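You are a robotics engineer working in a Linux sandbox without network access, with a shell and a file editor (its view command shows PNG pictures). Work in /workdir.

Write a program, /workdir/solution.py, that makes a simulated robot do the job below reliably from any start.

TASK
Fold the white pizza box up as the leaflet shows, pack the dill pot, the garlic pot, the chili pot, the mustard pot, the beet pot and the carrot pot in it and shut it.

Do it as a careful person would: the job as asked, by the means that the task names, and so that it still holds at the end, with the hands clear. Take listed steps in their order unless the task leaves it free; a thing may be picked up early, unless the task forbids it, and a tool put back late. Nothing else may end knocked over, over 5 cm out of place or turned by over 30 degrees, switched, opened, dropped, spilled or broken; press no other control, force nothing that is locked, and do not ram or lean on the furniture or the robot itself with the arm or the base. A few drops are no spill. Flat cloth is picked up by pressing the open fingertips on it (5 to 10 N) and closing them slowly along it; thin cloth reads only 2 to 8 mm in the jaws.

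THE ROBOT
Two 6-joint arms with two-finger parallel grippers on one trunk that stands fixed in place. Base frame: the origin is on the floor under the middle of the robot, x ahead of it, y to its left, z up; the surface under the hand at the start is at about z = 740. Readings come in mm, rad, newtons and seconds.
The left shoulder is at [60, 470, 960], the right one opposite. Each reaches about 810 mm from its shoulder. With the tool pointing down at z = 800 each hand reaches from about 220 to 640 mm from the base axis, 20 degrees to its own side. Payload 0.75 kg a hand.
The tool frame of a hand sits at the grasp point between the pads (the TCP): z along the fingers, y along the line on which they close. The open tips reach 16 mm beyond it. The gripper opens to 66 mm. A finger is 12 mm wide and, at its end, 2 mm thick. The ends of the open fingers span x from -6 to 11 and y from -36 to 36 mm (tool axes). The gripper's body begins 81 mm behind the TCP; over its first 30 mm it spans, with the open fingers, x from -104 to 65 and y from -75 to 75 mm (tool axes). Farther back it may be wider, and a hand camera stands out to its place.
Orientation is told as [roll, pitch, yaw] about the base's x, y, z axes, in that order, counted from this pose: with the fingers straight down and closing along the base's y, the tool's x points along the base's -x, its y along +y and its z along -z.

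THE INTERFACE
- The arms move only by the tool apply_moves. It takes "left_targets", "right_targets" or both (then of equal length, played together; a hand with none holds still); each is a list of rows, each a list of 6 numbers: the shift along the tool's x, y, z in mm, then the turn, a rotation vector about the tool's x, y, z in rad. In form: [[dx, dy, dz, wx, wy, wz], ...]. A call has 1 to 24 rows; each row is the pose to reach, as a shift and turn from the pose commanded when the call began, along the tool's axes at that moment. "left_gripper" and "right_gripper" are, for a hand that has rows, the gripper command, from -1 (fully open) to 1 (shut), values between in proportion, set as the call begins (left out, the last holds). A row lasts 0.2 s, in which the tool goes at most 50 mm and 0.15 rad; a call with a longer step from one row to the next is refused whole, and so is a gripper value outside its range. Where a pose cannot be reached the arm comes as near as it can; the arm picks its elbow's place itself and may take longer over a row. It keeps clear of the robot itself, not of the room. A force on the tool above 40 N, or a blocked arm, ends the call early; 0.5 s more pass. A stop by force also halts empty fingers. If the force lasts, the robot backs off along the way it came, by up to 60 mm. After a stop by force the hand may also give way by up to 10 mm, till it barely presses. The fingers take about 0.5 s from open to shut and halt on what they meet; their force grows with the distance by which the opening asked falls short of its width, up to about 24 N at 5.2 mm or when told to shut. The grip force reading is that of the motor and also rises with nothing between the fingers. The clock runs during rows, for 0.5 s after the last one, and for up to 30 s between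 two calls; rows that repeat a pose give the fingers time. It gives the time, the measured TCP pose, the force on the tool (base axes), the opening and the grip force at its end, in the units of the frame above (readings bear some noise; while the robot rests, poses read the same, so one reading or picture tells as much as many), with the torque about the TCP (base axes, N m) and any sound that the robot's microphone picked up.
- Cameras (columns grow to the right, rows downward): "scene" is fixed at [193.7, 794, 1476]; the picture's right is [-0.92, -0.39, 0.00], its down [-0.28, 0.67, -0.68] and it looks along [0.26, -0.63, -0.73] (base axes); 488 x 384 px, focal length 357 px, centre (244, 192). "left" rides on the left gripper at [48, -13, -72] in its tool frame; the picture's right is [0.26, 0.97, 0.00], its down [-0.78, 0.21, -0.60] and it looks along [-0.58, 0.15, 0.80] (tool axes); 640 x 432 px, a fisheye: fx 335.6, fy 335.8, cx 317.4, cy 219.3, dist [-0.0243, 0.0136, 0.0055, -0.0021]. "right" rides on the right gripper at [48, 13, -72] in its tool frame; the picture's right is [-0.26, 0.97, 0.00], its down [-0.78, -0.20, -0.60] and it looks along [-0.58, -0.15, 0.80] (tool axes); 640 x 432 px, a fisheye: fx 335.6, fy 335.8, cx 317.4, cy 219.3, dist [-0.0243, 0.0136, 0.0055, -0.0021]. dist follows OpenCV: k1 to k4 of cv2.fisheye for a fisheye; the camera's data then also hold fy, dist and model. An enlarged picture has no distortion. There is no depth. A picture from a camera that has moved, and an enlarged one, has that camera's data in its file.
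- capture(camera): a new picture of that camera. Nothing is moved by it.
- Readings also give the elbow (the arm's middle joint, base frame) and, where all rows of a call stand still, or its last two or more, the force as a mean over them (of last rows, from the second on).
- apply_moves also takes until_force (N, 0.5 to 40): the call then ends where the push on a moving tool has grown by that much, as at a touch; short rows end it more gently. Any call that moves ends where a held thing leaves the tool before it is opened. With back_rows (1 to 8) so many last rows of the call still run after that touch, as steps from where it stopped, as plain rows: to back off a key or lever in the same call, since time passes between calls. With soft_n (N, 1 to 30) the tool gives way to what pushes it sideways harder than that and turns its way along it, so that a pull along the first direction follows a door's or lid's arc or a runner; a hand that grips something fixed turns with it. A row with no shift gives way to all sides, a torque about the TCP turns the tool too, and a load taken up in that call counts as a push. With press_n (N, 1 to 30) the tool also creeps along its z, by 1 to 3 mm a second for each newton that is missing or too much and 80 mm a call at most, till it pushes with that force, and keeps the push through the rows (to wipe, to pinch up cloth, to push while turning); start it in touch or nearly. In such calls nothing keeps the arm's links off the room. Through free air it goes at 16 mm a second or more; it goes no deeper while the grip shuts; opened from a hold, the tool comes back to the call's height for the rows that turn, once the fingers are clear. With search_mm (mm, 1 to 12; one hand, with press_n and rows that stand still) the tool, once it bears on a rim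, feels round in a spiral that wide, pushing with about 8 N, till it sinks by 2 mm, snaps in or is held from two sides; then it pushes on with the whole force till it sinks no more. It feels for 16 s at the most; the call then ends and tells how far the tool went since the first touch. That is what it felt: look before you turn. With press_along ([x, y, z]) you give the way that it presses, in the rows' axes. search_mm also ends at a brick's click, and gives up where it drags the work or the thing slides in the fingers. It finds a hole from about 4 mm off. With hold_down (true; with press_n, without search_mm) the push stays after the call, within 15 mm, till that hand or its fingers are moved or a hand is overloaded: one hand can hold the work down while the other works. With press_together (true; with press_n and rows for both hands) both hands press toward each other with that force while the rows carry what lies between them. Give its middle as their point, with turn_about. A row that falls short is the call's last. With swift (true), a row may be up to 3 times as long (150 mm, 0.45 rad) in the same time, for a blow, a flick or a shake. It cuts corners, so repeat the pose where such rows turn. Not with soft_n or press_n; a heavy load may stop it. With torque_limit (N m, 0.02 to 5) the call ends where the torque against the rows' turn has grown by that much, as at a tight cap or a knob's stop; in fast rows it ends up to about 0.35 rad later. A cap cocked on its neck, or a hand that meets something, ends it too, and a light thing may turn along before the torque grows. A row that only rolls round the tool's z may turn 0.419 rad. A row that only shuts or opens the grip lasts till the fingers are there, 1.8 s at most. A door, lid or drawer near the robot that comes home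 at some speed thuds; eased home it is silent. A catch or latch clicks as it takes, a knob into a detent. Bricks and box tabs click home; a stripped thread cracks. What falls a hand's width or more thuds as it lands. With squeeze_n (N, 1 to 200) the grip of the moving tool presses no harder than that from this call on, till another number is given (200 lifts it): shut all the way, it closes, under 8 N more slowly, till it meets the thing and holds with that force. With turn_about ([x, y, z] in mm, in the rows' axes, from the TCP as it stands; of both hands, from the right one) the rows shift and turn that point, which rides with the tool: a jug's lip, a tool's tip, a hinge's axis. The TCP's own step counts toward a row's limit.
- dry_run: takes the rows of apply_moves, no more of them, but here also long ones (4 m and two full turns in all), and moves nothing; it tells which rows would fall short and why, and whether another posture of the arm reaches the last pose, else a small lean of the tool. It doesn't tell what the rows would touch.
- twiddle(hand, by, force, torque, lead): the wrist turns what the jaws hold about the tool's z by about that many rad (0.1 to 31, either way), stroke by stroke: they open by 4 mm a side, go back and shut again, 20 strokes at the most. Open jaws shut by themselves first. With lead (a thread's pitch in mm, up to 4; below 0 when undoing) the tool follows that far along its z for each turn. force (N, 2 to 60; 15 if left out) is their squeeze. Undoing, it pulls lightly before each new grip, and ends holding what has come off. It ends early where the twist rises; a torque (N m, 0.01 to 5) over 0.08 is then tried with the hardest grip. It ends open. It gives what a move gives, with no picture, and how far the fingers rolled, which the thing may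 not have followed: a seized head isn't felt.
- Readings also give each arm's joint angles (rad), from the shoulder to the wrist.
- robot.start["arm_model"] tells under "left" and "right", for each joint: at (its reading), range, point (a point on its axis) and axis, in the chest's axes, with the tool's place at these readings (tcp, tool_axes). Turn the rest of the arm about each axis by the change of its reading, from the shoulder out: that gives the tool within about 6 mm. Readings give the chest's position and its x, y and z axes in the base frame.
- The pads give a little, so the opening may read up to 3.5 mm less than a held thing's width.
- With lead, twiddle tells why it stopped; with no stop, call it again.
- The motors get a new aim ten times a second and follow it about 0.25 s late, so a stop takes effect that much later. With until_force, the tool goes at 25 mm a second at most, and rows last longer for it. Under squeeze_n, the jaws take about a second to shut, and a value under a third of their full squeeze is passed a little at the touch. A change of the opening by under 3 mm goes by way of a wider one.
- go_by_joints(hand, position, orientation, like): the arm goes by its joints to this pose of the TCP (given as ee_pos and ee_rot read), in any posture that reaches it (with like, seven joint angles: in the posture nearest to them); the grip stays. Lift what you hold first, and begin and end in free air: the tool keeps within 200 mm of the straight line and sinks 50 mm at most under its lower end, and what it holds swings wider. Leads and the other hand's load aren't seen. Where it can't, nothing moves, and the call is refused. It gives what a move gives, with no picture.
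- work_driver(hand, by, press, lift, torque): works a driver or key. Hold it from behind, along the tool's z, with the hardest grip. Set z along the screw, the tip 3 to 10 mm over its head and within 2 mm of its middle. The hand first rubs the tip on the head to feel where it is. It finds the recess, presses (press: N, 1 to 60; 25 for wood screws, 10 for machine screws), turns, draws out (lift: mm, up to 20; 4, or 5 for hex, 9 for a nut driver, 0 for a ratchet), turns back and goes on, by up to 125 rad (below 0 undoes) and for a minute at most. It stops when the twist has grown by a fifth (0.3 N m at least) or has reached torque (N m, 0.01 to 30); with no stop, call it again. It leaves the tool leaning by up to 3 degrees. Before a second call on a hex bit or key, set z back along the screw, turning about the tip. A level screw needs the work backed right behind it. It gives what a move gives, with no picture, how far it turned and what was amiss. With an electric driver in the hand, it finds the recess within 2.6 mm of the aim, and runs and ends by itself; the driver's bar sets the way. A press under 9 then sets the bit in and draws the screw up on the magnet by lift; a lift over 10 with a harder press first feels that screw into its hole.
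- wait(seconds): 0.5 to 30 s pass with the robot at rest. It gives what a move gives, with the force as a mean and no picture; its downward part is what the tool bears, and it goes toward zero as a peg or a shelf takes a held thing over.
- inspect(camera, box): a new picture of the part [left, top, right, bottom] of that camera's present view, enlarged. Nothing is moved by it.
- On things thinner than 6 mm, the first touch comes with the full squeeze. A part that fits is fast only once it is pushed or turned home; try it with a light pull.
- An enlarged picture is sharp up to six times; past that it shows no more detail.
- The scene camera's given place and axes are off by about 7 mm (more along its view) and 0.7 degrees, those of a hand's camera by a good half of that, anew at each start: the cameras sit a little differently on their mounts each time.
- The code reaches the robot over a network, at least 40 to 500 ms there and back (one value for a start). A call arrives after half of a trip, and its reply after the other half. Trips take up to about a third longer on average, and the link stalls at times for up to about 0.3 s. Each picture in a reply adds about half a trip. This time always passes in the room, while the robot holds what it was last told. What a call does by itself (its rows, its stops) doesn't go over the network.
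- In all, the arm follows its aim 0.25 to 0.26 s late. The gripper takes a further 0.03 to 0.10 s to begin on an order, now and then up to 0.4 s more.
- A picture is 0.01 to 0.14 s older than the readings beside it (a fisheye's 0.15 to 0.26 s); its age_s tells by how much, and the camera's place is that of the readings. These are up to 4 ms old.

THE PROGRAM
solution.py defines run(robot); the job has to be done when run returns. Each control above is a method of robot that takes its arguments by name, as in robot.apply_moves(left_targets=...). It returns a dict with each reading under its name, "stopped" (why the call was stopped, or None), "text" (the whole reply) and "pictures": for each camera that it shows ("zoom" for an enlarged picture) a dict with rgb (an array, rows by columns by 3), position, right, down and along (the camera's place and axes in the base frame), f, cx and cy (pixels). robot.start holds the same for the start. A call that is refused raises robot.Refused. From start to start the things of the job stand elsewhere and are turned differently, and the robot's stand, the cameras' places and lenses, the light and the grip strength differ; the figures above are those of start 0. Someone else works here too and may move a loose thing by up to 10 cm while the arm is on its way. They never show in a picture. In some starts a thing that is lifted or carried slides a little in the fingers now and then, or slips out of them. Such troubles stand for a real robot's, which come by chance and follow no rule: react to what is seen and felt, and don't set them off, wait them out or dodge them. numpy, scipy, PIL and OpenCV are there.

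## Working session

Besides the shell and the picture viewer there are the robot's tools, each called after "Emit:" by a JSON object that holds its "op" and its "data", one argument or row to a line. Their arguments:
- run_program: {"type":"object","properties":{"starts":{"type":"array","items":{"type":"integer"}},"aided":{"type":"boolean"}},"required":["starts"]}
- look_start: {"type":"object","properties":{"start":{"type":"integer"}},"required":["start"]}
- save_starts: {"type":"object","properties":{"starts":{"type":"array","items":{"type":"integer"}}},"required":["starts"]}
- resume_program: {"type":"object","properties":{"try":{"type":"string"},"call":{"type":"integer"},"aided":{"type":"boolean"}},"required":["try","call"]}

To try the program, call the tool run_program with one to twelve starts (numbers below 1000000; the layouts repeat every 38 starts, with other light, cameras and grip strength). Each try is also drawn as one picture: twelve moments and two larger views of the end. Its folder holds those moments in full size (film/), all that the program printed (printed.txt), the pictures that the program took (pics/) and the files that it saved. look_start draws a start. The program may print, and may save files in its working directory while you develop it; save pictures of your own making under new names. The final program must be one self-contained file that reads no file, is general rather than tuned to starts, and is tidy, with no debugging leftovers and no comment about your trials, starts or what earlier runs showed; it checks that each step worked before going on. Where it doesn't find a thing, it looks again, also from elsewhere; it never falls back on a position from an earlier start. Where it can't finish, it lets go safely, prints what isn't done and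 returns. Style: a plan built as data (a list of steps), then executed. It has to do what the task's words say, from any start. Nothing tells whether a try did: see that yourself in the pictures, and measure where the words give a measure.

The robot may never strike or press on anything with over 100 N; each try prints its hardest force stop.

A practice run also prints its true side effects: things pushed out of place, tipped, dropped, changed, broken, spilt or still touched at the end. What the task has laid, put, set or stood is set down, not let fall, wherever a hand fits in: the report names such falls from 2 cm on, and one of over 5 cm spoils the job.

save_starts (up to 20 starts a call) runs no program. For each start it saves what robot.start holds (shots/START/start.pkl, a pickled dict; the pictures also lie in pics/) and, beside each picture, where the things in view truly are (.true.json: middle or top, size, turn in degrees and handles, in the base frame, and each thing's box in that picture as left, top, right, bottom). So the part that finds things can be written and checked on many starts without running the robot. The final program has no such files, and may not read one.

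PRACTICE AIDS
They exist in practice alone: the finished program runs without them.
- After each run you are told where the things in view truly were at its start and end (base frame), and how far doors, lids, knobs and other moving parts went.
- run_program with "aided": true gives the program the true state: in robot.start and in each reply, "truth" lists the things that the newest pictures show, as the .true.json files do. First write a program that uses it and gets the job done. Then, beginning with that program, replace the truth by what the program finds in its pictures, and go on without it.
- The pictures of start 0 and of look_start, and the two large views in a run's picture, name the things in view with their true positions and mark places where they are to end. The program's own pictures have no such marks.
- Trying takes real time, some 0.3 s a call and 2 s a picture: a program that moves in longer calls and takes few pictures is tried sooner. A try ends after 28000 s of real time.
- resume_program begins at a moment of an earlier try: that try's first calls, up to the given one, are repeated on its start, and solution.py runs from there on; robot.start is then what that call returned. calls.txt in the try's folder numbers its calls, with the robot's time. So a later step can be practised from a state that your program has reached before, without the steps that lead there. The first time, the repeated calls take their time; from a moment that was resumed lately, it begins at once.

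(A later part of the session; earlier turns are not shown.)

Emit:
{"op": "run_program", "data": {
  "starts": [7,31,36,13,30,12,2,5,8,17,22,27],
  "aided": true
}}

```text
start 7: the program ran to its end; ended at 1927 s after 1303 calls; force stops 6, the hardest at 41 N; side effects: none; picture: runs/053_start7/film.png
truly, at the start (base frame, mm): white pizza box middle [500.0, 340.0, 741.0], turned 33.0 degrees; dill pot middle [377.0, 94.0, 752.0], turned 72.0 degrees; white pizza box inside top [499.0, 341.0, 743.0], turned 33.0 degrees; garlic pot middle [524.0, -47.0, 752.0], turned -146.0 degrees; chili pot middle [401.0, -68.0, 752.0], turned 128.0 degrees; mustard pot middle [647.0, -106.0, 752.0], turned 47.0 degrees; beet pot middle [625.0, 79.0, 752.0], turned 31.0 degrees; carrot pot middle [479.0, 25.0, 752.0], turned -14.0 degrees; wiper cage middle [440.0, -190.0, 768.0], turned -70.0 degrees; cone sieve middle [430.0, -315.0, 769.0], turned -90.0 degrees; white pizza box left side middle [407.0, 279.0, 741.0], turned to 0.0 degrees (shut 90.0, open 0.0); white pizza box back wall middle [437.0, 437.0, 741.0], turned to -0.0 degrees (shut 90.0, open 0.0); white pizza box left back ear middle [345.0, 376.0, 741.0], turned to 0.0 degrees (shut 90.0, open 0.0); white pizza box right side middle [593.0, 400.0, 741.0], turned to 0.0 degrees (shut 90.0, open 0.0); white pizza box front wall middle [563.0, 242.0, 741.0], turned to -0.0 degrees (shut 90.0, open 0.0); white pizza box right back ear middle [530.0, 496.0, 741.0], turned to 0.0 degrees (shut 90.0, open 0.0)
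truly, at the end (base frame, mm): white pizza box middle [435.0, 275.0, 742.0], turned -20.0 degrees; dill pot middle [366.0, -91.0, 752.0], turned 64.0 degrees; white pizza box inside top [436.0, 277.0, 743.0], turned -20.0 degrees; garlic pot middle [524.0, -47.0, 752.0], turned -146.0 degrees; chili pot middle [401.0, -68.0, 752.0], turned 128.0 degrees; mustard pot middle [647.0, -106.0, 752.0], turned 47.0 degrees; beet pot middle [348.0, -27.0, 752.0], turned 5.0 degrees; carrot pot middle [575.0, -3.0, 752.0], turned -15.0 degrees; white pizza box left side middle [351.0, 307.0, 765.0], turned to 81.9 degrees (shut 90.0, open 0.0); cone sieve middle [430.0, -315.0, 769.0], turned -90.0 degrees; white pizza box left back ear middle [408.0, 385.0, 769.0], turned to 80.0 degrees (shut 90.0, open 0.0); white pizza box left front ear middle [345.0, 210.0, 769.0], turned to 81.6 degrees (shut 90.0, open 0.0); white pizza box inner wall middle [392.0, 160.0, 804.0], turned to 53.3 degrees (shut 90.0, open 0.0); white pizza box wall top middle [391.0, 156.0, 778.0], turned to 6.3 degrees (shut 90.0, open 0.0); orange seal ring middle [400.0, -413.0, 744.0], turned -90.0 degrees; wiper cage middle [440.0, -190.0, 768.0], turned -70.0 degrees
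truly, parts that move: white pizza box left side turns from 90 (shut) to 0 (open) degrees: 0 at the start, 0 to 144 on the way, 81.9 at the end; white pizza box back wall turns from 90 (shut) to 0 (open) degrees: -0 at the start, -0.6 to 1.6 on the way, 0 at the end; white pizza box left back ear turns from 90 (shut) to 0 (open) degrees: 0 at the start, -22 to 137.9 on the way, 80 at the end; white pizza box right side turns from 90 (shut) to 0 (open) degrees: 0 at the start, 0 to 136.7 on the way, 75.9 at the end; white pizza box front wall turns from 90 (shut) to 0 (open) degrees: -0 at the start, -2 to 94 on the way, 45.2 at the end; white pizza box right back ear turns from 90 (shut) to 0 (open) degrees: 0 at the start, -4.4 to 132.6 on the way, 76 at the end; white pizza box left front ear turns from 90 (shut) to 0 (open) degrees: -0 at the start, -22 to 137.1 on the way, 81.6 at the end; white pizza box wall top turns from 90 (shut) to 0 (open) degrees: -0 at the start, -0.5 to 19 on the way, 6.3 at the end
Trouble (move pots out of the way): the carrot pot is not in the fingers
Trouble (roll the inner wall over until its tabs click): the inner wall does not fold down
Trouble (roll the inner wall over until its tabs click): the inner wall is not in the fingers
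Not yet done: roll the inner wall over until its tabs click
Trouble (roll the inner wall over until its tabs click): the inner wall does not fold down
Not done: roll the inner wall over until its tabs click; fold up the right lid wing; fold up the left lid wing; fold up the lid flap; fold up the back wall and the lid; pack the six pots; shut the lid

start 31: the program ran to its end; ended at 3082 s after 1729 calls; force stops 3, the hardest at 45 N; side effects: none; picture: runs/053_start31/film.png
truly, at the start (base frame, mm): white pizza box middle [412.0, 81.0, 741.0], turned 13.0 degrees; dill pot middle [334.0, -175.0, 752.0], turned 65.0 degrees; white pizza box inside top [411.0, 82.0, 743.0], turned 13.0 degrees; garlic pot middle [310.0, -278.0, 752.0], turned -97.0 degrees; chili pot middle [466.0, -284.0, 752.0], turned -104.0 degrees; mustard pot middle [632.0, -149.0, 752.0], turned 13.0 degrees; beet pot middle [402.0, -251.0, 752.0], turned 86.0 degrees; carrot pot middle [687.0, -223.0, 752.0], turned 40.0 degrees; wiper cage middle [390.0, -440.0, 768.0], turned -70.0 degrees; white pizza box left side middle [304.0, 55.0, 741.0], turned to 0.0 degrees (shut 90.0, open 0.0); white pizza box left front ear middle [331.0, -59.0, 741.0], turned to -0.0 degrees (shut 90.0, open 0.0); white pizza box front wall middle [438.0, -32.0, 741.0], turned to -0.0 degrees (shut 90.0, open 0.0); white pizza box left back ear middle [278.0, 167.0, 741.0], turned to 0.0 degrees (shut 90.0, open 0.0); white pizza box back wall middle [385.0, 193.0, 741.0], turned to -0.0 degrees (shut 90.0, open 0.0); white pizza box wall top middle [444.0, -59.0, 741.0], turned to -0.0 degrees (shut 90.0, open 0.0); white pizza box right side middle [519.0, 106.0, 741.0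], turned to 0.0 degrees (shut 90.0, open 0.0)
truly, at the end (base frame, mm): white pizza box middle [381.0, 114.0, 741.0], turned -6.0 degrees; dill pot middle [372.0, -185.0, 752.0], turned 65.0 degrees; white pizza box inside top [381.0, 116.0, 743.0], turned -6.0 degrees; garlic pot middle [310.0, -278.0, 752.0], turned -97.0 degrees; chili pot middle [466.0, -284.0, 752.0], turned -104.0 degrees; mustard pot middle [632.0, -149.0, 752.0], turned 13.0 degrees; beet pot middle [402.0, -251.0, 752.0], turned 86.0 degrees; carrot pot middle [687.0, -223.0, 752.0], turned 40.0 degrees; white pizza box lid flap middle [412.0, 393.0, 848.0], turned to 91.2 degrees (shut 90.0, open 0.0); white pizza box left lid wing middle [315.0, 332.0, 805.0], turned to 67.3 degrees (shut 90.0, open 0.0); white pizza box lid middle [404.0, 328.0, 788.0], turned to 24.1 degrees (shut 90.0, open 0.0); white pizza box right lid wing middle [492.0, 313.0, 805.0], turned to 67.7 degrees (shut 90.0, open 0.0); white pizza box left back ear middle [331.0, 212.0, 766.0], turned to 82.7 degrees (shut 90.0, open 0.0); wiper cage middle [390.0, -440.0, 768.0], turned -70.0 degrees; white pizza box back wall middle [394.0, 229.0, 744.0], turned to 5.3 degrees (shut 90.0, open 0.0); white pizza box right back ear middle [451.0, 200.0, 766.0], turned to 80.0 degrees (shut 90.0, open 0.0)
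truly, parts that move: white pizza box left side turns from 90 (shut) to 0 (open) degrees: 0 at the start, 0 to 140 on the way, 89.1 at the end; white pizza box left front ear turns from 90 (shut) to 0 (open) degrees: -0 at the start, -11.4 to 135.9 on the way, 89.6 at the end; white pizza box front wall turns from 90 (shut) to 0 (open) degrees: -0 at the start, -2.3 to 93.7 on the way, 89.4 at the end; white pizza box left back ear turns from 90 (shut) to 0 (open) degrees: 0 at the start, -11.4 to 142.7 on the way, 82.7 at the end; white pizza box back wall turns from 90 (shut) to 0 (open) degrees: -0 at the start, -0.8 to 5.3 on the way, 5.3 at the end; white pizza box wall top turns from 90 (shut) to 0 (open) degrees: -0 at the start, -0.3 to 89.1 on the way, 87.8 at the end; white pizza box right side turns from 90 (shut) to 0 (open) degrees: 0 at the start, 0 to 137.7 on the way, 89.1 at the end; white pizza box lid turns from 90 (shut) to 0 (open) degrees: 0 at the start, -1.3 to 64.3 on the way, 24.1 at the end
Trouble (roll the inner wall over until its tabs click): the inner wall is not in the fingers
Not yet done: roll the inner wall over until its tabs click
Not yet done: roll the inner wall over until its tabs click
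Not yet done: fold up the back wall and the lid
Not yet done: fold up the back wall and the lid
Not yet done: fold up the back wall and the lid
Not done: fold up the back wall and the lid; pack the six pots; shut the lid

start 36: the program ran to its end; ended at 1855 s after 1164 calls; force stops 8, the hardest at 47 N; side effects: none; picture: runs/053_start36/film.png
truly, at the start (base frame, mm): white pizza box middle [353.0, 254.0, 741.0], turned -3.0 degrees; dill pot middle [495.0, -227.0, 752.0], turned -125.0 degrees; white pizza box inside top [353.0, 256.0, 743.0], turned -3.0 degrees; garlic pot middle [356.0, -121.0, 752.0], turned 116.0 degrees; chili pot middle [377.0, -25.0, 752.0], turned 114.0 degrees; mustard pot middle [557.0, 166.0, 752.0], turned 3.0 degrees; beet pot middle [621.0, -88.0, 752.0], turned -102.0 degrees; carrot pot middle [512.0, -42.0, 752.0], turned -84.0 degrees; white pizza box right side middle [463.0, 247.0, 741.0], turned to 0.0 degrees (shut 90.0, open 0.0); white pizza box back wall middle [360.0, 370.0, 741.0], turned to -0.0 degrees (shut 90.0, open 0.0); white pizza box right back ear middle [470.0, 363.0, 741.0], turned to 0.0 degrees (shut 90.0, open 0.0); white pizza box front wall middle [346.0, 138.0, 741.0], turned to -0.0 degrees (shut 90.0, open 0.0); white pizza box right front ear middle [456.0, 130.0, 741.0], turned to -0.0 degrees (shut 90.0, open 0.0); white pizza box left side middle [242.0, 261.0, 741.0], turned to 0.0 degrees (shut 90.0, open 0.0); white pizza box wall top middle [344.0, 111.0, 741.0], turned to -0.0 degrees (shut 90.0, open 0.0); wiper cage middle [340.0, -290.0, 768.0], turned -70.0 degrees
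truly, at the end (base frame, mm): white pizza box middle [426.0, 285.0, 742.0], turned -12.0 degrees; dill pot middle [495.0, -227.0, 752.0], turned -125.0 degrees; white pizza box inside top [426.0, 286.0, 743.0], turned -12.0 degrees; garlic pot middle [356.0, -121.0, 752.0], turned 116.0 degrees; chili pot middle [377.0, -25.0, 752.0], turned 114.0 degrees; mustard pot middle [438.0, -40.0, 752.0], turned 56.0 degrees; beet pot middle [621.0, -88.0, 752.0], turned -102.0 degrees; carrot pot middle [512.0, -42.0, 752.0], turned -84.0 degrees; wiper cage middle [340.0, -290.0, 768.0], turned -70.0 degrees; white pizza box left side middle [338.0, 304.0, 765.0], turned to 83.0 degrees (shut 90.0, open 0.0); cone sieve middle [330.0, -415.0, 769.0], turned -90.0 degrees; white pizza box left back ear middle [384.0, 388.0, 769.0], turned to 80.9 degrees (shut 90.0, open 0.0); white pizza box left front ear middle [345.0, 204.0, 769.0], turned to 73.7 degrees (shut 90.0, open 0.0); white pizza box inner wall middle [396.0, 148.0, 784.0], turned to 73.7 degrees (shut 90.0, open 0.0); spouted bowl middle [499.0, -360.0, 773.0], turned -90.0 degrees; white pizza box right back ear middle [512.0, 362.0, 772.0], turned to 77.7 degrees (shut 90.0, open 0.0)
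truly, parts that move: white pizza box right side turns from 90 (shut) to 0 (open) degrees: 0 at the start, 0 to 138.6 on the way, 73.1 at the end; white pizza box back wall turns from 90 (shut) to 0 (open) degrees: -0 at the start, -0.5 to 0.5 on the way, 0.1 at the end; white pizza box right back ear turns from 90 (shut) to 0 (open) degrees: 0 at the start, -8.4 to 134.8 on the way, 77.7 at the end; white pizza box front wall turns from 90 (shut) to 0 (open) degrees: -0 at the start, -1.5 to 94.2 on the way, 20 at the end; white pizza box right front ear turns from 90 (shut) to 0 (open) degrees: -0 at the start, -8.4 to 136.3 on the way, 51.2 at the end; white pizza box left side turns from 90 (shut) to 0 (open) degrees: 0 at the start, 0 to 139.2 on the way, 83 at the end; white pizza box wall top turns from 90 (shut) to 0 (open) degrees: -0 at the start, -0.6 to 16.7 on the way, 4.1 at the end; white pizza box inner wall turns from 90 (shut) to 0 (open) degrees: 0 at the start, -0.1 to 140.2 on the way, 73.7 at the end
Trouble (roll the inner wall over until its tabs click): the inner wall does not fold down
Trouble (roll the inner wall over until its tabs click): the inner wall is not in the fingers
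The right hand is not clear: the robot is in its own way
Trouble (roll the inner wall over until its tabs click): it found no way there; nothing moved
Trouble (roll the inner wall over until its tabs click): the inner wall is not in the fingers
Not done: roll the inner wall over until its tabs click; fold up the right lid wing; fold up the left lid wing; fold up the lid flap; fold up the back wall and the lid; pack the six pots; shut the lid

start 13: the program ran to its end; ended at 1990 s after 1185 calls; force stops 1, the hardest at 40 N; side effects: none; picture: runs/053_start13/film.png
truly, at the start (base frame, mm): white pizza box middle [459.0, 187.0, 741.0], turned -32.0 degrees; dill pot middle [447.0, -111.0, 752.0], turned 32.0 degrees; white pizza box inside top [460.0, 188.0, 743.0], turned -32.0 degrees; garlic pot middle [283.0, -229.0, 752.0], turned -8.0 degrees; chili pot middle [379.0, -228.0, 752.0], turned -107.0 degrees; mustard pot middle [363.0, -114.0, 752.0], turned 88.0 degrees; beet pot middle [522.0, -53.0, 752.0], turned -152.0 degrees; carrot pot middle [537.0, -160.0, 752.0], turned -87.0 degrees; wiper cage middle [340.0, -390.0, 768.0], turned -70.0 degrees; white pizza box left front ear middle [303.0, 145.0, 741.0], turned to -0.0 degrees (shut 90.0, open 0.0); white pizza box front wall middle [398.0, 88.0, 741.0], turned to -0.0 degrees (shut 90.0, open 0.0); white pizza box wall top middle [384.0, 65.0, 741.0], turned to -0.0 degrees (shut 90.0, open 0.0); white pizza box inner wall middle [370.0, 42.0, 741.0], turned to 0.0 degrees (shut 90.0, open 0.0); white pizza box left side middle [365.0, 245.0, 741.0], turned to 0.0 degrees (shut 90.0, open 0.0); white pizza box right front ear middle [491.0, 29.0, 741.0],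 turned to -0.0 degrees (shut 90.0, open 0.0); spouted bowl middle [499.0, -460.0, 773.0], turned -90.0 degrees
truly, at the end (base frame, mm): white pizza box middle [386.0, 189.0, 742.0], turned -6.0 degrees; dill pot middle [431.0, -127.0, 752.0], turned 53.0 degrees; white pizza box inside top [386.0, 191.0, 743.0], turned -6.0 degrees; garlic pot middle [283.0, -229.0, 752.0], turned -8.0 degrees; chili pot middle [379.0, -228.0, 752.0], turned -107.0 degrees; mustard pot middle [363.0, -114.0, 752.0], turned 88.0 degrees; beet pot middle [344.0, -180.0, 752.0], turned -74.0 degrees; carrot pot middle [537.0, -160.0, 752.0], turned -87.0 degrees; white pizza box left back ear middle [331.0, 288.0, 770.0], turned to 81.0 degrees (shut 90.0, open 0.0); wiper cage middle [340.0, -390.0, 768.0], turned -70.0 degrees; white pizza box left side middle [295.0, 199.0, 765.0], turned to 79.8 degrees (shut 90.0, open 0.0); white pizza box right back ear middle [468.0, 275.0, 774.0], turned to 76.0 degrees (shut 90.0, open 0.0); white pizza box back wall middle [398.0, 304.0, 741.0], turned to -0.0 degrees (shut 90.0, open 0.0); white pizza box left lid wing middle [310.0, 428.0, 742.0], turned to 0.2 degrees (shut 90.0, open 0.0); white pizza box lid middle [410.0, 414.0, 741.0], turned to 0.0 degrees (shut 90.0, open 0.0); cone sieve middle [330.0, -515.0, 769.0], turned -90.0 degrees
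truly, parts that move: white pizza box left front ear turns from 90 (shut) to 0 (open) degrees: -0 at the start, -20.1 to 136.1 on the way, 81 at the end; white pizza box front wall turns from 90 (shut) to 0 (open) degrees: -0 at the start, -1.8 to 93.9 on the way, 50.6 at the end; white pizza box wall top turns from 90 (shut) to 0 (open) degrees: -0 at the start, -0.6 to 18.9 on the way, 5.5 at the end; white pizza box inner wall turns from 90 (shut) to 0 (open) degrees: 0 at the start, -0.3 to 137 on the way, 41.7 at the end; white pizza box left side turns from 90 (shut) to 0 (open) degrees: 0 at the start, 0 to 143.3 on the way, 79.8 at the end; white pizza box right front ear turns from 90 (shut) to 0 (open) degrees: -0 at the start, -4.3 to 136.1 on the way, 74.2 at the end; white pizza box left back ear turns from 90 (shut) to 0 (open) degrees: 0 at the start, -20.1 to 139.6 on the way, 81 at the end; white pizza box back wall turns from 90 (shut) to 0 (open) degrees: -0 at the start, -0.4 to 0.3 on the way, -0 at the end
Trouble (roll the inner wall over until its tabs click): the inner wall is not in the fingers
Trouble (roll the inner wall over until its tabs click): the inner wall does not fold down
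Trouble (roll the inner wall over until its tabs click): the inner wall is not in the fingers
Trouble (roll the inner wall over until its tabs click): the inner wall is not in the fingers
Not done: roll the inner wall over until its tabs click; fold up the right lid wing; fold up the left lid wing; fold up the lid flap; fold up the back wall and the lid; pack the six pots; shut the lid

start 30: the program ran to its end; ended at 3035 s after 1841 calls; force stops 3, the hardest at 42 N; side effects: none; picture: runs/053_start30/film.png
truly, at the start (base frame, mm): white pizza box middle [517.0, 211.0, 741.0], turned -8.0 degrees; dill pot middle [480.0, -139.0, 752.0], turned 10.0 degrees; white pizza box inside top [517.0, 213.0, 743.0], turned -8.0 degrees; garlic pot middle [390.0, -114.0, 752.0], turned -172.0 degrees; chili pot middle [401.0, -9.0, 752.0], turned -90.0 degrees; mustard pot middle [503.0, -228.0, 752.0], turned -79.0 degrees; beet pot middle [627.0, -177.0, 752.0], turned 42.0 degrees; carrot pot middle [553.0, -79.0, 752.0], turned 49.0 degrees; wiper cage middle [390.0, -290.0, 768.0], turned -70.0 degrees; white pizza box left front ear middle [392.0, 110.0, 741.0], turned to -0.0 degrees (shut 90.0, open 0.0); white pizza box left side middle [407.0, 226.0, 741.0], turned to 0.0 degrees (shut 90.0, open 0.0); white pizza box wall top middle [498.0, 69.0, 741.0], turned to -0.0 degrees (shut 90.0, open 0.0); white pizza box front wall middle [502.0, 96.0, 741.0], turned to -0.0 degrees (shut 90.0, open 0.0); white pizza box inner wall middle [494.0, 43.0, 741.0], turned to 0.0 degrees (shut 90.0, open 0.0); cone sieve middle [380.0, -415.0, 769.0], turned -90.0 degrees; white pizza box left back ear middle [423.0, 340.0, 741.0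], turned to 0.0 degrees (shut 90.0, open 0.0)
truly, at the end (base frame, mm): white pizza box middle [408.0, 147.0, 741.0], turned -5.0 degrees; dill pot middle [457.0, 107.0, 755.0], turned 85.0 degrees; mustard pot middle [406.0, 113.0, 755.0], turned 5.0 degrees; beet pot middle [354.0, 118.0, 755.0], turned 128.0 degrees; carrot pot middle [364.0, 186.0, 755.0], turned 123.0 degrees; white pizza box left lid wing middle [316.0, 248.0, 864.0], turned to -6.0 degrees (shut 90.0, open 0.0); white pizza box lid flap middle [412.0, 190.0, 933.0], turned to 93.5 degrees (shut 90.0, open 0.0); white pizza box lid middle [416.0, 238.0, 860.0], turned to 59.1 degrees (shut 90.0, open 0.0); white pizza box right lid wing middle [516.0, 230.0, 864.0], turned to -6.0 degrees (shut 90.0, open 0.0); wiper cage middle [390.0, -290.0, 768.0], turned -70.0 degrees; white pizza box left back ear middle [356.0, 242.0, 766.0], turned to 86.4 degrees (shut 90.0, open 0.0); cone sieve middle [380.0, -415.0, 769.0], turned -90.0 degrees; white pizza box back wall middle [417.0, 254.0, 760.0], turned to 51.4 degrees (shut 90.0, open 0.0); white pizza box left side middle [321.0, 155.0, 766.0], turned to 89.2 degrees (shut 90.0, open 0.0); orange seal ring middle [350.0, -513.0, 744.0], turned -90.0 degrees; spouted bowl middle [549.0, -360.0, 773.0], turned -90.0 degrees
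truly, parts that move: white pizza box left front ear turns from 90 (shut) to 0 (open) degrees: -0 at the start, -17 to 134.5 on the way, 89.6 at the end; white pizza box left side turns from 90 (shut) to 0 (open) degrees: 0 at the start, 0 to 142.1 on the way, 89.2 at the end; white pizza box wall top turns from 90 (shut) to 0 (open) degrees: -0 at the start, -1.6 to 84.4 on the way, 81.9 at the end; white pizza box front wall turns from 90 (shut) to 0 (open) degrees: -0 at the start, -1.4 to 93 on the way, 89.5 at the end; white pizza box inner wall turns from 90 (shut) to 0 (open) degrees: 0 at the start, -0.1 to 143 on the way, 97.1 at the end; white pizza box left back ear turns from 90 (shut) to 0 (open) degrees: 0 at the start, -17 to 137.1 on the way, 86.4 at the end; white pizza box back wall turns from 90 (shut) to 0 (open) degrees: -0 at the start, -0.6 to 51.4 on the way, 51.4 at the end; white pizza box right side turns from 90 (shut) to 0 (open) degrees: 0 at the start, 0 to 140.5 on the way, 89.2 at the end
Trouble (roll the inner wall over until its tabs click): the inner wall is not in the fingers
Trouble (roll the inner wall over until its tabs click): the inner wall does not fold down
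Trouble (pack the six pots): the chili pot is not in the fingers
Not yet done: shut the lid
Not yet done: shut the lid
Not done: shut the lid

start 12: the program ran to its end; ended at 2064 s after 1189 calls; force stops 2, the hardest at 46 N; side effects: none; picture: runs/053_start12/film.png
truly, at the start (base frame, mm): white pizza box middle [378.0, 223.0, 741.0], turned 3.0 degrees; dill pot middle [431.0, -96.0, 752.0], turned 112.0 degrees; white pizza box inside top [378.0, 225.0, 743.0], turned 3.0 degrees; garlic pot middle [333.0, -43.0, 752.0], turned 9.0 degrees; chili pot middle [466.0, -3.0, 752.0], turned 94.0 degrees; mustard pot middle [288.0, -116.0, 752.0], turned -65.0 degrees; beet pot middle [541.0, 20.0, 752.0], turned -80.0 degrees; carrot pot middle [524.0, -115.0, 752.0], turned -174.0 degrees; wiper cage middle [340.0, -240.0, 768.0], turned -70.0 degrees; white pizza box left front ear middle [275.0, 99.0, 741.0], turned to -0.0 degrees (shut 90.0, open 0.0); white pizza box left side middle [268.0, 217.0, 741.0], turned to 0.0 degrees (shut 90.0, open 0.0); white pizza box front wall middle [385.0, 107.0, 741.0], turned to -0.0 degrees (shut 90.0, open 0.0); white pizza box inner wall middle [388.0, 53.0, 741.0], turned to 0.0 degrees (shut 90.0, open 0.0); white pizza box wall top middle [386.0, 80.0, 741.0], turned to -0.0 degrees (shut 90.0, open 0.0); cone sieve middle [330.0, -365.0, 769.0], turned -90.0 degrees; spouted bowl middle [499.0, -310.0, 773.0], turned -90.0 degrees
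truly, at the end (base frame, mm): white pizza box middle [410.0, 247.0, 742.0], turned -5.0 degrees; dill pot middle [431.0, -96.0, 752.0], turned 112.0 degrees; white pizza box inside top [410.0, 249.0, 743.0], turned -5.0 degrees; garlic pot middle [333.0, -43.0, 752.0], turned 9.0 degrees; chili pot middle [456.0, -36.0, 752.0], turned 93.0 degrees; mustard pot middle [288.0, -116.0, 752.0], turned -65.0 degrees; beet pot middle [545.0, -33.0, 752.0], turned -78.0 degrees; carrot pot middle [524.0, -115.0, 752.0], turned -174.0 degrees; white pizza box left back ear middle [354.0, 345.0, 770.0], turned to 80.8 degrees (shut 90.0, open 0.0); cone sieve middle [330.0, -365.0, 769.0], turned -90.0 degrees; wiper cage middle [340.0, -240.0, 768.0], turned -70.0 degrees; white pizza box left side middle [319.0, 255.0, 765.0], turned to 79.1 degrees (shut 90.0, open 0.0); white pizza box inner wall middle [400.0, 137.0, 806.0], turned to 63.8 degrees (shut 90.0, open 0.0); white pizza box right back ear middle [490.0, 332.0, 774.0], turned to 82.8 degrees (shut 90.0, open 0.0); white pizza box back wall middle [421.0, 362.0, 742.0], turned to -0.0 degrees (shut 90.0, open 0.0); white pizza box left front ear middle [339.0, 160.0, 771.0], turned to 80.4 degrees (shut 90.0, open 0.0)
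truly, parts that move: white pizza box left front ear turns from 90 (shut) to 0 (open) degrees: -0 at the start, -18.3 to 135.6 on the way, 80.4 at the end; white pizza box left side turns from 90 (shut) to 0 (open) degrees: 0 at the start, 0 to 142.6 on the way, 79.1 at the end; white pizza box front wall turns from 90 (shut) to 0 (open) degrees: -0 at the start, -2.1 to 94.1 on the way, 53.3 at the end; white pizza box inner wall turns from 90 (shut) to 0 (open) degrees: 0 at the start, -0.3 to 139.8 on the way, 63.8 at the end; white pizza box wall top turns from 90 (shut) to 0 (open) degrees: -0 at the start, -0.7 to 19 on the way, 7.1 at the end; white pizza box right side turns from 90 (shut) to 0 (open) degrees: 0 at the start, 0 to 136.8 on the way, 65.8 at the end; white pizza box back wall turns from 90 (shut) to 0 (open) degrees: -0 at the start, -0.4 to 0.5 on the way, -0 at the end; white pizza box left back ear turns from 90 (shut) to 0 (open) degrees: 0 at the start, -18.2 to 138.9 on the way, 80.8 at the end
Trouble (move pots out of the way): the beet pot is not in the fingers
Trouble (roll the inner wall over until its tabs click): the inner wall is not in the fingers
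Trouble (roll the inner wall over until its tabs click): the right hand cannot reach there
Trouble (roll the inner wall over until its tabs click): the right hand met something
Trouble (roll the inner wall over until its tabs click): the inner wall is not in the fingers
Not done: roll the inner wall over until its tabs click; fold up the right lid wing; fold up the left lid wing; fold up the lid flap; fold up the back wall and the lid; pack the six pots; shut the lid

start 2: the program ran to its end; ended at 2141 s after 1333 calls; force stops 1, the hardest at 40 N; side effects: none; picture: runs/053_start2/film.png
truly, at the start (base frame, mm): white pizza box middle [450.0, 200.0, 741.0], turned 12.0 degrees; dill pot middle [543.0, -179.0, 752.0], turned -167.0 degrees; white pizza box inside top [450.0, 202.0, 743.0], turned 12.0 degrees; garlic pot middle [303.0, -129.0, 752.0], turned -79.0 degrees; chili pot middle [376.0, -115.0, 752.0], turned -143.0 degrees; mustard pot middle [559.0, -22.0, 752.0], turned 11.0 degrees; beet pot middle [467.0, -102.0, 752.0], turned -42.0 degrees; carrot pot middle [664.0, -156.0, 752.0], turned -134.0 degrees; wiper cage middle [390.0, -240.0, 768.0], turned -70.0 degrees; white pizza box left side middle [342.0, 176.0, 741.0], turned to 0.0 degrees (shut 90.0, open 0.0); white pizza box left front ear middle [367.0, 62.0, 741.0], turned to -0.0 degrees (shut 90.0, open 0.0); cone sieve middle [380.0, -365.0, 769.0], turned -90.0 degrees; white pizza box left back ear middle [318.0, 289.0, 741.0], turned to 0.0 degrees (shut 90.0, open 0.0); white pizza box front wall middle [475.0, 87.0, 741.0], turned to -0.0 degrees (shut 90.0, open 0.0); white pizza box wall top middle [481.0, 60.0, 741.0], turned to -0.0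 degrees (shut 90.0, open 0.0); white pizza box inner wall middle [487.0, 34.0, 741.0], turned to 0.0 degrees (shut 90.0, open 0.0)
truly, at the end (base frame, mm): white pizza box middle [389.0, 139.0, 741.0], turned -7.0 degrees; dill pot middle [543.0, -179.0, 752.0], turned -167.0 degrees; white pizza box inside top [390.0, 141.0, 743.0], turned -7.0 degrees; garlic pot middle [303.0, -129.0, 752.0], turned -79.0 degrees; chili pot middle [376.0, -115.0, 752.0], turned -143.0 degrees; mustard pot middle [529.0, -65.0, 752.0], turned 10.0 degrees; beet pot middle [467.0, -102.0, 752.0], turned -42.0 degrees; carrot pot middle [664.0, -156.0, 752.0], turned -134.0 degrees; white pizza box left lid wing middle [328.0, 359.0, 804.0], turned to 73.5 degrees (shut 90.0, open 0.0); white pizza box lid flap middle [423.0, 419.0, 844.0], turned to 93.9 degrees (shut 90.0, open 0.0); white pizza box lid middle [415.0, 354.0, 787.0], turned to 21.2 degrees (shut 90.0, open 0.0); cone sieve middle [380.0, -365.0, 769.0], turned -90.0 degrees; white pizza box left back ear middle [341.0, 237.0, 766.0], turned to 82.6 degrees (shut 90.0, open 0.0); wiper cage middle [390.0, -240.0, 768.0], turned -70.0 degrees; white pizza box right lid wing middle [502.0, 338.0, 804.0], turned to 71.2 degrees (shut 90.0, open 0.0); white pizza box back wall middle [403.0, 254.0, 744.0], turned to 6.4 degrees (shut 90.0, open 0.0)
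truly, parts that move: white pizza box left side turns from 90 (shut) to 0 (open) degrees: 0 at the start, 0 to 142.3 on the way, 88.7 at the end; white pizza box left front ear turns from 90 (shut) to 0 (open) degrees: -0 at the start, -17.5 to 133 on the way, 89.6 at the end; white pizza box left back ear turns from 90 (shut) to 0 (open) degrees: 0 at the start, -17.5 to 139.5 on the way, 82.6 at the end; white pizza box front wall turns from 90 (shut) to 0 (open) degrees: -0 at the start, -2.4 to 93.3 on the way, 89.5 at the end; white pizza box wall top turns from 90 (shut) to 0 (open) degrees: -0 at the start, -0.7 to 87.6 on the way, 80.7 at the end; white pizza box inner wall turns from 90 (shut) to 0 (open) degrees: 0 at the start, -0.8 to 135.1 on the way, 98.3 at the end; white pizza box back wall turns from 90 (shut) to 0 (open) degrees: -0 at the start, -0.6 to 6.5 on the way, 6.4 at the end; white pizza box right side turns from 90 (shut) to 0 (open) degrees: 0 at the start, 0 to 138.9 on the way, 88.7 at the end
Not yet done: fold up the back wall and the lid
Not yet done: fold up the back wall and the lid
Not yet done: fold up the back wall and the lid
Not done: fold up the back wall and the lid; pack the six pots; shut the lid

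start 5: the program ran to its end; ended at 1893 s after 1276 calls; force stops 8, the hardest at 46 N; side effects: none; picture: runs/053_start5/film.png
truly, at the start (base frame, mm): white pizza box middle [485.0, 162.0, 741.0], turned 7.0 degrees; dill pot middle [519.0, -187.0, 752.0], turned 151.0 degrees; white pizza box inside top [485.0, 164.0, 743.0], turned 7.0 degrees; garlic pot middle [293.0, 108.0, 752.0], turned 29.0 degrees; chili pot middle [360.0, -79.0, 752.0], turned -64.0 degrees; mustard pot middle [409.0, -172.0, 752.0], turned -113.0 degrees; beet pot middle [290.0, -53.0, 752.0], turned -90.0 degrees; carrot pot middle [568.0, -81.0, 752.0], turned 109.0 degrees; white pizza box left side middle [375.0, 149.0, 741.0], turned to 0.0 degrees (shut 90.0, open 0.0); white pizza box left front ear middle [389.0, 33.0, 741.0], turned to -0.0 degrees (shut 90.0, open 0.0); white pizza box left back ear middle [362.0, 264.0, 741.0], turned to 0.0 degrees (shut 90.0, open 0.0); wiper cage middle [340.0, -290.0, 768.0], turned -70.0 degrees; white pizza box front wall middle [498.0, 47.0, 741.0], turned to -0.0 degrees (shut 90.0, open 0.0); white pizza box back wall middle [472.0, 277.0, 741.0], turned to -0.0 degrees (shut 90.0, open 0.0); white pizza box wall top middle [501.0, 20.0, 741.0], turned to -0.0 degrees (shut 90.0, open 0.0); white pizza box inner wall middle [504.0, -7.0, 741.0], turned to 0.0 degrees (shut 90.0, open 0.0)
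truly, at the end (base frame, mm): white pizza box middle [402.0, 240.0, 741.0], turned -7.0 degrees; dill pot middle [519.0, -187.0, 752.0], turned 151.0 degrees; white pizza box inside top [402.0, 242.0, 743.0], turned -7.0 degrees; garlic pot middle [500.0, -91.0, 752.0], turned 2.0 degrees; chili pot middle [349.0, -102.0, 752.0], turned -80.0 degrees; mustard pot middle [409.0, -172.0, 752.0], turned -113.0 degrees; beet pot middle [425.0, -98.0, 752.0], turned -121.0 degrees; carrot pot middle [568.0, -81.0, 752.0], turned 109.0 degrees; white pizza box left back ear middle [349.0, 340.0, 770.0], turned to 79.8 degrees (shut 90.0, open 0.0); white pizza box left side middle [312.0, 251.0, 765.0], turned to 80.0 degrees (shut 90.0, open 0.0); wiper cage middle [340.0, -290.0, 768.0], turned -70.0 degrees; spouted bowl middle [499.0, -360.0, 773.0], turned -90.0 degrees; white pizza box right back ear middle [480.0, 326.0, 771.0], turned to 76.4 degrees (shut 90.0, open 0.0); white pizza box back wall middle [416.0, 355.0, 741.0], turned to -0.0 degrees (shut 90.0, open 0.0); white pizza box inner wall middle [388.0, 130.0, 804.0], turned to 69.6 degrees (shut 90.0, open 0.0); white pizza box left front ear middle [329.0, 155.0, 770.0], turned to 79.7 degrees (shut 90.0, open 0.0)
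truly, parts that move: white pizza box left side turns from 90 (shut) to 0 (open) degrees: 0 at the start, 0 to 142.8 on the way, 80 at the end; white pizza box left front ear turns from 90 (shut) to 0 (open) degrees: -0 at the start, -19 to 130.3 on the way, 79.7 at the end; white pizza box left back ear turns from 90 (shut) to 0 (open) degrees: 0 at the start, -18.9 to 137.5 on the way, 79.8 at the end; white pizza box front wall turns from 90 (shut) to 0 (open) degrees: -0 at the start, -1.4 to 92.5 on the way, 52.2 at the end; white pizza box back wall turns from 90 (shut) to 0 (open) degrees: -0 at the start, -0.7 to 1.8 on the way, -0 at the end; white pizza box wall top turns from 90 (shut) to 0 (open) degrees: -0 at the start, -0.5 to 16.5 on the way, 4.5 at the end; white pizza box inner wall turns from 90 (shut) to 0 (open) degrees: 0 at the start, -0.2 to 140.4 on the way, 69.6 at the end; white pizza box left lid wing turns from 90 (shut) to 0 (open) degrees: 0 at the start, 0 to 0.3 on the way, 0.3 at the end
Trouble (roll the inner wall over until its tabs click): the right hand cannot reach there
Trouble (roll the inner wall over until its tabs click): the inner wall is not in the fingers
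Trouble (roll the inner wall over until its tabs click): the inner wall is not in the fingers
Trouble (roll the inner wall over until its tabs click): the right hand met something
The right hand is not clear: the right hand met something
Not done: roll the inner wall over until its tabs click; fold up the right lid wing; fold up the left lid wing; fold up the lid flap; fold up the back wall and the lid; pack the six pots; shut the lid

start 8: the program ran to its end; ended at 1933 s after 1277 calls; force stops 9, the hardest at 50 N; side effects: none; picture: runs/053_start8/film.png
truly, at the start (base frame, mm): white pizza box middle [442.0, 126.0, 741.0], turned -26.0 degrees; dill pot middle [597.0, -184.0, 752.0], turned -34.0 degrees; white pizza box inside top [443.0, 127.0, 743.0], turned -26.0 degrees; garlic pot middle [388.0, -195.0, 752.0], turned -112.0 degrees; chili pot middle [413.0, -98.0, 752.0], turned -32.0 degrees; mustard pot middle [512.0, -87.0, 752.0], turned -128.0 degrees; beet pot middle [314.0, -84.0, 752.0], turned 85.0 degrees; carrot pot middle [503.0, -185.0, 752.0], turned -97.0 degrees; wiper cage middle [390.0, -340.0, 768.0], turned -70.0 degrees; white pizza box left front ear middle [292.0, 68.0, 741.0], turned to -0.0 degrees (shut 90.0, open 0.0); white pizza box front wall middle [392.0, 21.0, 741.0], turned to -0.0 degrees (shut 90.0, open 0.0); white pizza box wall top middle [380.0, -3.0, 741.0], turned to -0.0 degrees (shut 90.0, open 0.0); white pizza box left side middle [343.0, 174.0, 741.0], turned to 0.0 degrees (shut 90.0, open 0.0); white pizza box inner wall middle [368.0, -28.0, 741.0], turned to 0.0 degrees (shut 90.0, open 0.0); white pizza box right front ear middle [491.0, -28.0, 741.0], turned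 to -0.0 degrees (shut 90.0, open 0.0); white pizza box right side middle [542.0, 77.0, 741.0], turned to 0.0 degrees (shut 90.0, open 0.0)
truly, at the end (base frame, mm): white pizza box middle [413.0, 254.0, 742.0], turned -5.0 degrees; dill pot middle [597.0, -184.0, 752.0], turned -34.0 degrees; white pizza box inside top [413.0, 255.0, 743.0], turned -5.0 degrees; garlic pot middle [388.0, -195.0, 752.0], turned -112.0 degrees; chili pot middle [360.0, -132.0, 752.0], turned 15.0 degrees; mustard pot middle [538.0, -111.0, 752.0], turned -58.0 degrees; beet pot middle [314.0, -84.0, 752.0], turned 85.0 degrees; carrot pot middle [503.0, -185.0, 752.0], turned -97.0 degrees; white pizza box left back ear middle [357.0, 352.0, 770.0], turned to 80.0 degrees (shut 90.0, open 0.0); wiper cage middle [390.0, -340.0, 768.0], turned -70.0 degrees; white pizza box left side middle [322.0, 262.0, 765.0], turned to 80.2 degrees (shut 90.0, open 0.0); white pizza box inner wall middle [403.0, 149.0, 802.0], turned to 84.2 degrees (shut 90.0, open 0.0); cone sieve middle [380.0, -465.0, 769.0], turned -90.0 degrees; white pizza box left front ear middle [343.0, 167.0, 770.0], turned to 82.5 degrees (shut 90.0, open 0.0); white pizza box right back ear middle [486.0, 342.0, 770.0], turned to 76.2 degrees (shut 90.0, open 0.0); white pizza box back wall middle [423.0, 369.0, 742.0], turned to -0.0 degrees (shut 90.0, open 0.0)
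truly, parts that move: white pizza box left front ear turns from 90 (shut) to 0 (open) degrees: -0 at the start, -12.6 to 138.4 on the way, 82.5 at the end; white pizza box front wall turns from 90 (shut) to 0 (open) degrees: -0 at the start, -0.4 to 97.9 on the way, 55.3 at the end; white pizza box wall top turns from 90 (shut) to 0 (open) degrees: -0 at the start, -1 to 13.3 on the way, 0.4 at the end; white pizza box left side turns from 90 (shut) to 0 (open) degrees: 0 at the start, 0 to 140.6 on the way, 80.2 at the end; white pizza box inner wall turns from 90 (shut) to 0 (open) degrees: 0 at the start, -0.3 to 146.2 on the way, 84.2 at the end; white pizza box right front ear turns from 90 (shut) to 0 (open) degrees: -0 at the start, -9.8 to 138 on the way, 79.6 at the end; white pizza box right side turns from 90 (shut) to 0 (open) degrees: 0 at the start, 0 to 139.3 on the way, 78.2 at the end; white pizza box left back ear turns from 90 (shut) to 0 (open) degrees: 0 at the start, -12.6 to 137.4 on the way, 80 at the end
Not yet done: roll the inner wall over until its tabs click
Trouble (roll the inner wall over until its tabs click): the inner wall does not fold down
Trouble (roll the inner wall over until its tabs click): the inner wall does not fold down
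Trouble (roll the inner wall over until its tabs click): the right hand met something
Not done: roll the inner wall over until its tabs click; fold up the right lid wing; fold up the left lid wing; fold up the lid flap; fold up the back wall and the lid; pack the six pots; shut the lid

start 17: the program ran to its end; ended at 1777 s after 1184 calls; force stops 2, the hardest at 40 N; side effects: none; picture: runs/053_start17/film.png
truly, at the start (base frame, mm): white pizza box middle [477.0, 135.0, 741.0], turned -1.0 degrees; dill pot middle [391.0, -207.0, 752.0], turned -135.0 degrees; white pizza box inside top [477.0, 137.0, 743.0], turned -1.0 degrees; garlic pot middle [652.0, -153.0, 752.0], turned 170.0 degrees; chili pot middle [342.0, -75.0, 752.0], turned -87.0 degrees; mustard pot middle [538.0, -152.0, 752.0], turned -49.0 degrees; beet pot middle [289.0, -228.0, 752.0], turned 65.0 degrees; carrot pot middle [536.0, -264.0, 752.0], turned -152.0 degrees; wiper cage middle [340.0, -340.0, 768.0], turned -70.0 degrees; spouted bowl middle [499.0, -410.0, 773.0], turned -90.0 degrees; cone sieve middle [330.0, -465.0, 769.0], turned -90.0 degrees; white pizza box left front ear middle [364.0, 20.0, 741.0], turned to -0.0 degrees (shut 90.0, open 0.0); white pizza box left side middle [366.0, 137.0, 741.0], turned to 0.0 degrees (shut 90.0, open 0.0); white pizza box front wall middle [475.0, 19.0, 741.0], turned to -0.0 degrees (shut 90.0, open 0.0); white pizza box wall top middle [474.0, -8.0, 741.0], turned to -0.0 degrees (shut 90.0, open 0.0); white pizza box inner wall middle [474.0, -35.0, 741.0], turned to 0.0 degrees (shut 90.0, open 0.0)
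truly, at the end (base frame, mm): white pizza box middle [394.0, 247.0, 741.0], turned -7.0 degrees; dill pot middle [391.0, -207.0, 752.0], turned -135.0 degrees; white pizza box inside top [394.0, 249.0, 743.0], turned -7.0 degrees; garlic pot middle [652.0, -153.0, 752.0], turned 170.0 degrees; chili pot middle [343.0, -118.0, 752.0], turned -90.0 degrees; mustard pot middle [538.0, -152.0, 752.0], turned -49.0 degrees; beet pot middle [289.0, -228.0, 752.0], turned 65.0 degrees; white pizza box left front ear middle [321.0, 162.0, 770.0], turned to 80.8 degrees (shut 90.0, open 0.0); white pizza box wall top middle [380.0, 125.0, 783.0], turned to 1.4 degrees (shut 90.0, open 0.0); white pizza box inner wall middle [381.0, 139.0, 803.0], turned to 77.0 degrees (shut 90.0, open 0.0); white pizza box front wall middle [381.0, 142.0, 761.0], turned to 52.6 degrees (shut 90.0, open 0.0); white pizza box left side middle [304.0, 258.0, 765.0], turned to 80.0 degrees (shut 90.0, open 0.0); white pizza box right front ear middle [446.0, 148.0, 771.0], turned to 80.5 degrees (shut 90.0, open 0.0); white pizza box right side middle [485.0, 237.0, 765.0], turned to 77.0 degrees (shut 90.0, open 0.0); white pizza box left back ear middle [341.0, 347.0, 770.0], turned to 80.7 degrees (shut 90.0, open 0.0); white pizza box right back ear middle [470.0, 331.0, 771.0], turned to 82.5 degrees (shut 90.0, open 0.0)
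truly, parts that move: white pizza box left front ear turns from 90 (shut) to 0 (open) degrees: -0 at the start, -20.4 to 136.4 on the way, 80.8 at the end; white pizza box left side turns from 90 (shut) to 0 (open) degrees: 0 at the start, 0 to 143.4 on the way, 80 at the end; white pizza box front wall turns from 90 (shut) to 0 (open) degrees: -0 at the start, -0.3 to 93.7 on the way, 52.6 at the end; white pizza box wall top turns from 90 (shut) to 0 (open) degrees: -0 at the start, -1 to 14.4 on the way, 1.4 at the end; white pizza box inner wall turns from 90 (shut) to 0 (open) degrees: 0 at the start, -0.8 to 146.2 on the way, 77 at the end; white pizza box left back ear turns from 90 (shut) to 0 (open) degrees: 0 at the start, -20.4 to 138.6 on the way, 80.7 at the end; white pizza box back wall turns from 90 (shut) to 0 (open) degrees: -0 at the start, -0.4 to 0.7 on the way, -0.1 at the end; white pizza box left lid wing turns from 90 (shut) to 0 (open) degrees: 0 at the start, 0 to 0.3 on the way, 0.3 at the end
Trouble (roll the inner wall over until its tabs click): the robot is in its own way
The right hand is not clear: the robot is in its own way
Trouble (roll the inner wall over until its tabs click): it found no way there; nothing moved
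The right hand is not clear: the robot is in its own way
Trouble (roll the inner wall over until its tabs click): it found no way there; nothing moved
The right hand is not clear: the robot is in its own way
Trouble (roll the inner wall over until its tabs click): it found no way there; nothing moved
The right hand is not clear: the robot is in its own way
Not done: roll the inner wall over until its tabs click; fold up the right lid wing; fold up the left lid wing; fold up the lid flap; fold up the back wall and the lid; pack the six pots; shut the lid

start 22: the program ran to its end; ended at 2641 s after 1681 calls; force stops 2, the hardest at 40 N; side effects: none; picture: runs/053_start22/film.png
truly, at the start (base frame, mm): white pizza box middle [478.0, 139.0, 741.0], turned -7.0 degrees; dill pot middle [365.0, -174.0, 752.0], turned 43.0 degrees; white pizza box inside top [478.0, 141.0, 743.0], turned -7.0 degrees; garlic pot middle [469.0, -232.0, 752.0], turned -31.0 degrees; chili pot middle [320.0, -42.0, 752.0], turned 95.0 degrees; mustard pot middle [569.0, -192.0, 752.0], turned 113.0 degrees; beet pot middle [508.0, -121.0, 752.0], turned 2.0 degrees; carrot pot middle [397.0, -98.0, 752.0], turned -119.0 degrees; white pizza box left side middle [368.0, 153.0, 741.0], turned to 0.0 degrees (shut 90.0, open 0.0); white pizza box left front ear middle [354.0, 37.0, 741.0], turned to -0.0 degrees (shut 90.0, open 0.0); white pizza box left back ear middle [383.0, 268.0, 741.0], turned to 0.0 degrees (shut 90.0, open 0.0); white pizza box front wall middle [463.0, 24.0, 741.0], turned to -0.0 degrees (shut 90.0, open 0.0); white pizza box wall top middle [460.0, -3.0, 741.0], turned to -0.0 degrees (shut 90.0, open 0.0); wiper cage middle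 [390.0, -340.0, 768.0], turned -70.0 degrees; white pizza box back wall middle [493.0, 254.0, 741.0], turned to -0.0 degrees (shut 90.0, open 0.0); white pizza box inner wall middle [457.0, -29.0, 741.0], turned to 0.0 degrees (shut 90.0, open 0.0)
truly, at the end (base frame, mm): white pizza box middle [392.0, 148.0, 741.0], turned -8.0 degrees; dill pot middle [365.0, -174.0, 752.0], turned 43.0 degrees; white pizza box inside top [392.0, 150.0, 743.0], turned -8.0 degrees; garlic pot middle [469.0, -232.0, 752.0], turned -31.0 degrees; chili pot middle [447.0, -138.0, 752.0], turned 45.0 degrees; mustard pot middle [569.0, -192.0, 752.0], turned 113.0 degrees; beet pot middle [508.0, -121.0, 752.0], turned 2.0 degrees; carrot pot middle [397.0, -98.0, 752.0], turned -119.0 degrees; white pizza box left lid wing middle [332.0, 370.0, 801.0], turned to 68.1 degrees (shut 90.0, open 0.0); white pizza box lid flap middle [430.0, 430.0, 840.0], turned to 94.0 degrees (shut 90.0, open 0.0); wiper cage middle [390.0, -340.0, 768.0], turned -70.0 degrees; white pizza box lid middle [421.0, 363.0, 784.0], turned to 20.9 degrees (shut 90.0, open 0.0); white pizza box left back ear middle [345.0, 247.0, 766.0], turned to 82.0 degrees (shut 90.0, open 0.0); white pizza box right lid wing middle [509.0, 347.0, 801.0], turned to 64.1 degrees (shut 90.0, open 0.0); white pizza box back wall middle [407.0, 262.0, 744.0], turned to 5.4 degrees (shut 90.0, open 0.0); cone sieve middle [380.0, -465.0, 769.0], turned -90.0 degrees
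truly, parts that move: white pizza box left side turns from 90 (shut) to 0 (open) degrees: 0 at the start, 0 to 143.5 on the way, 89 at the end; white pizza box left front ear turns from 90 (shut) to 0 (open) degrees: -0 at the start, -20.9 to 133.2 on the way, 89.6 at the end; white pizza box left back ear turns from 90 (shut) to 0 (open) degrees: 0 at the start, -20.8 to 137.9 on the way, 82 at the end; white pizza box front wall turns from 90 (shut) to 0 (open) degrees: -0 at the start, -2.4 to 93.5 on the way, 89.4 at the end; white pizza box wall top turns from 90 (shut) to 0 (open) degrees: -0 at the start, -1.5 to 90 on the way, 85.9 at the end; white pizza box back wall turns from 90 (shut) to 0 (open) degrees: -0 at the start, -0.7 to 5.6 on the way, 5.4 at the end; white pizza box inner wall turns from 90 (shut) to 0 (open) degrees: 0 at the start, -0.1 to 135.9 on the way, 93.2 at the end; white pizza box left lid wing turns from 90 (shut) to 0 (open) degrees: 0 at the start, 0 to 118.2 on the way, 68.1 at the end
Trouble (roll the inner wall over until its tabs click): the inner wall is not in the fingers
Not yet done: roll the inner wall over until its tabs click
Trouble (roll the inner wall over until its tabs click): the inner wall is not in the fingers
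Not yet done: fold up the back wall and the lid
Not yet done: fold up the back wall and the lid
Not yet done: fold up the back wall and the lid
Not done: fold up the back wall and the lid; pack the six pots; shut the lid

start 27: the program ran to its end; ended at 1936 s after 1211 calls; force stops 2, the hardest at 52 N; side effects: cn band2 was pushed out of place; cn band4 was pushed out of place; cn band1 was pushed out of place; cn board was pushed out of place; picture: runs/053_start27/film.png
truly, at the start (base frame, mm): white pizza box middle [420.0, 114.0, 741.0], turned 22.0 degrees; dill pot middle [468.0, -133.0, 752.0], turned -7.0 degrees; white pizza box inside top [420.0, 115.0, 743.0], turned 22.0 degrees; garlic pot middle [294.0, -76.0, 752.0], turned -128.0 degrees; chili pot middle [597.0, -130.0, 752.0], turned 84.0 degrees; mustard pot middle [306.0, -213.0, 752.0], turned 140.0 degrees; beet pot middle [495.0, -202.0, 752.0], turned 26.0 degrees; carrot pot middle [382.0, -150.0, 752.0], turned 85.0 degrees; white pizza box left side middle [318.0, 73.0, 741.0], turned to 0.0 degrees (shut 90.0, open 0.0); white pizza box left front ear middle [361.0, -36.0, 741.0], turned to -0.0 degrees (shut 90.0, open 0.0); white pizza box front wall middle [463.0, 6.0, 741.0], turned to -0.0 degrees (shut 90.0, open 0.0); white pizza box left back ear middle [275.0, 180.0, 741.0], turned to 0.0 degrees (shut 90.0, open 0.0); white pizza box wall top middle [473.0, -20.0, 741.0], turned to -0.0 degrees (shut 90.0, open 0.0); white pizza box back wall middle [378.0, 221.0, 741.0], turned to -0.0 degrees (shut 90.0, open 0.0); white pizza box inner wall middle [483.0, -45.0, 741.0], turned to 0.0 degrees (shut 90.0, open 0.0); white pizza box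 right side middle [523.0, 154.0, 741.0], turned to 0.0 degrees (shut 90.0, open 0.0)
truly, at the end (base frame, mm): white pizza box middle [385.0, 231.0, 741.0], turned -5.0 degrees; dill pot middle [468.0, -133.0, 752.0], turned -7.0 degrees; white pizza box inside top [385.0, 233.0, 743.0], turned -5.0 degrees; garlic pot middle [534.0, -117.0, 752.0], turned -12.0 degrees; chili pot middle [597.0, -130.0, 752.0], turned 84.0 degrees; mustard pot middle [306.0, -213.0, 752.0], turned 140.0 degrees; beet pot middle [495.0, -202.0, 752.0], turned 26.0 degrees; carrot pot middle [369.0, -175.0, 752.0], turned 83.0 degrees; white pizza box left back ear middle [332.0, 329.0, 768.0], turned to 81.3 degrees (shut 90.0, open 0.0); wiper cage middle [340.0, -390.0, 768.0], turned -70.0 degrees; white pizza box left side middle [297.0, 240.0, 766.0], turned to 85.1 degrees (shut 90.0, open 0.0); white pizza box right back ear middle [457.0, 320.0, 768.0], turned to 75.2 degrees (shut 90.0, open 0.0); white pizza box back wall middle [396.0, 347.0, 742.0], turned to 0.0 degrees (shut 90.0, open 0.0); white pizza box inner wall middle [375.0, 128.0, 799.0], turned to 84.6 degrees (shut 90.0, open 0.0); white pizza box left front ear middle [317.0, 146.0, 768.0], turned to 83.8 degrees (shut 90.0, open 0.0); white pizza box right side middle [474.0, 223.0, 766.0], turned to 83.3 degrees (shut 90.0, open 0.0)
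truly, parts that move: white pizza box left side turns from 90 (shut) to 0 (open) degrees: 0 at the start, 0 to 142.6 on the way, 85.1 at the end; white pizza box left front ear turns from 90 (shut) to 0 (open) degrees: -0 at the start, -18.2 to 135.7 on the way, 83.8 at the end; white pizza box front wall turns from 90 (shut) to 0 (open) degrees: -0 at the start, -0.8 to 95.4 on the way, 53.1 at the end; white pizza box left back ear turns from 90 (shut) to 0 (open) degrees: 0 at the start, -18.2 to 139.5 on the way, 81.3 at the end; white pizza box wall top turns from 90 (shut) to 0 (open) degrees: -0 at the start, -2.9 to 21.5 on the way, 7.2 at the end; white pizza box back wall turns from 90 (shut) to 0 (open) degrees: -0 at the start, -0.5 to 0.4 on the way, 0 at the end; white pizza box inner wall turns from 90 (shut) to 0 (open) degrees: 0 at the start, -0.2 to 141.5 on the way, 84.6 at the end; white pizza box right side turns from 90 (shut) to 0 (open) degrees: 0 at the start, 0 to 140 on the way, 83.3 at the end
Trouble (roll the inner wall over until its tabs click): the inner wall is not in the fingers
Trouble (roll the inner wall over until its tabs click): the right hand met something
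Trouble (roll the inner wall over until its tabs click): the inner wall is not in the fingers
Trouble (roll the inner wall over until its tabs click): the inner wall is not in the fingers
Not done: roll the inner wall over until its tabs click; fold up the right lid wing; fold up the left lid wing; fold up the lid flap; fold up the back wall and the lid; pack the six pots; shut the lid
```

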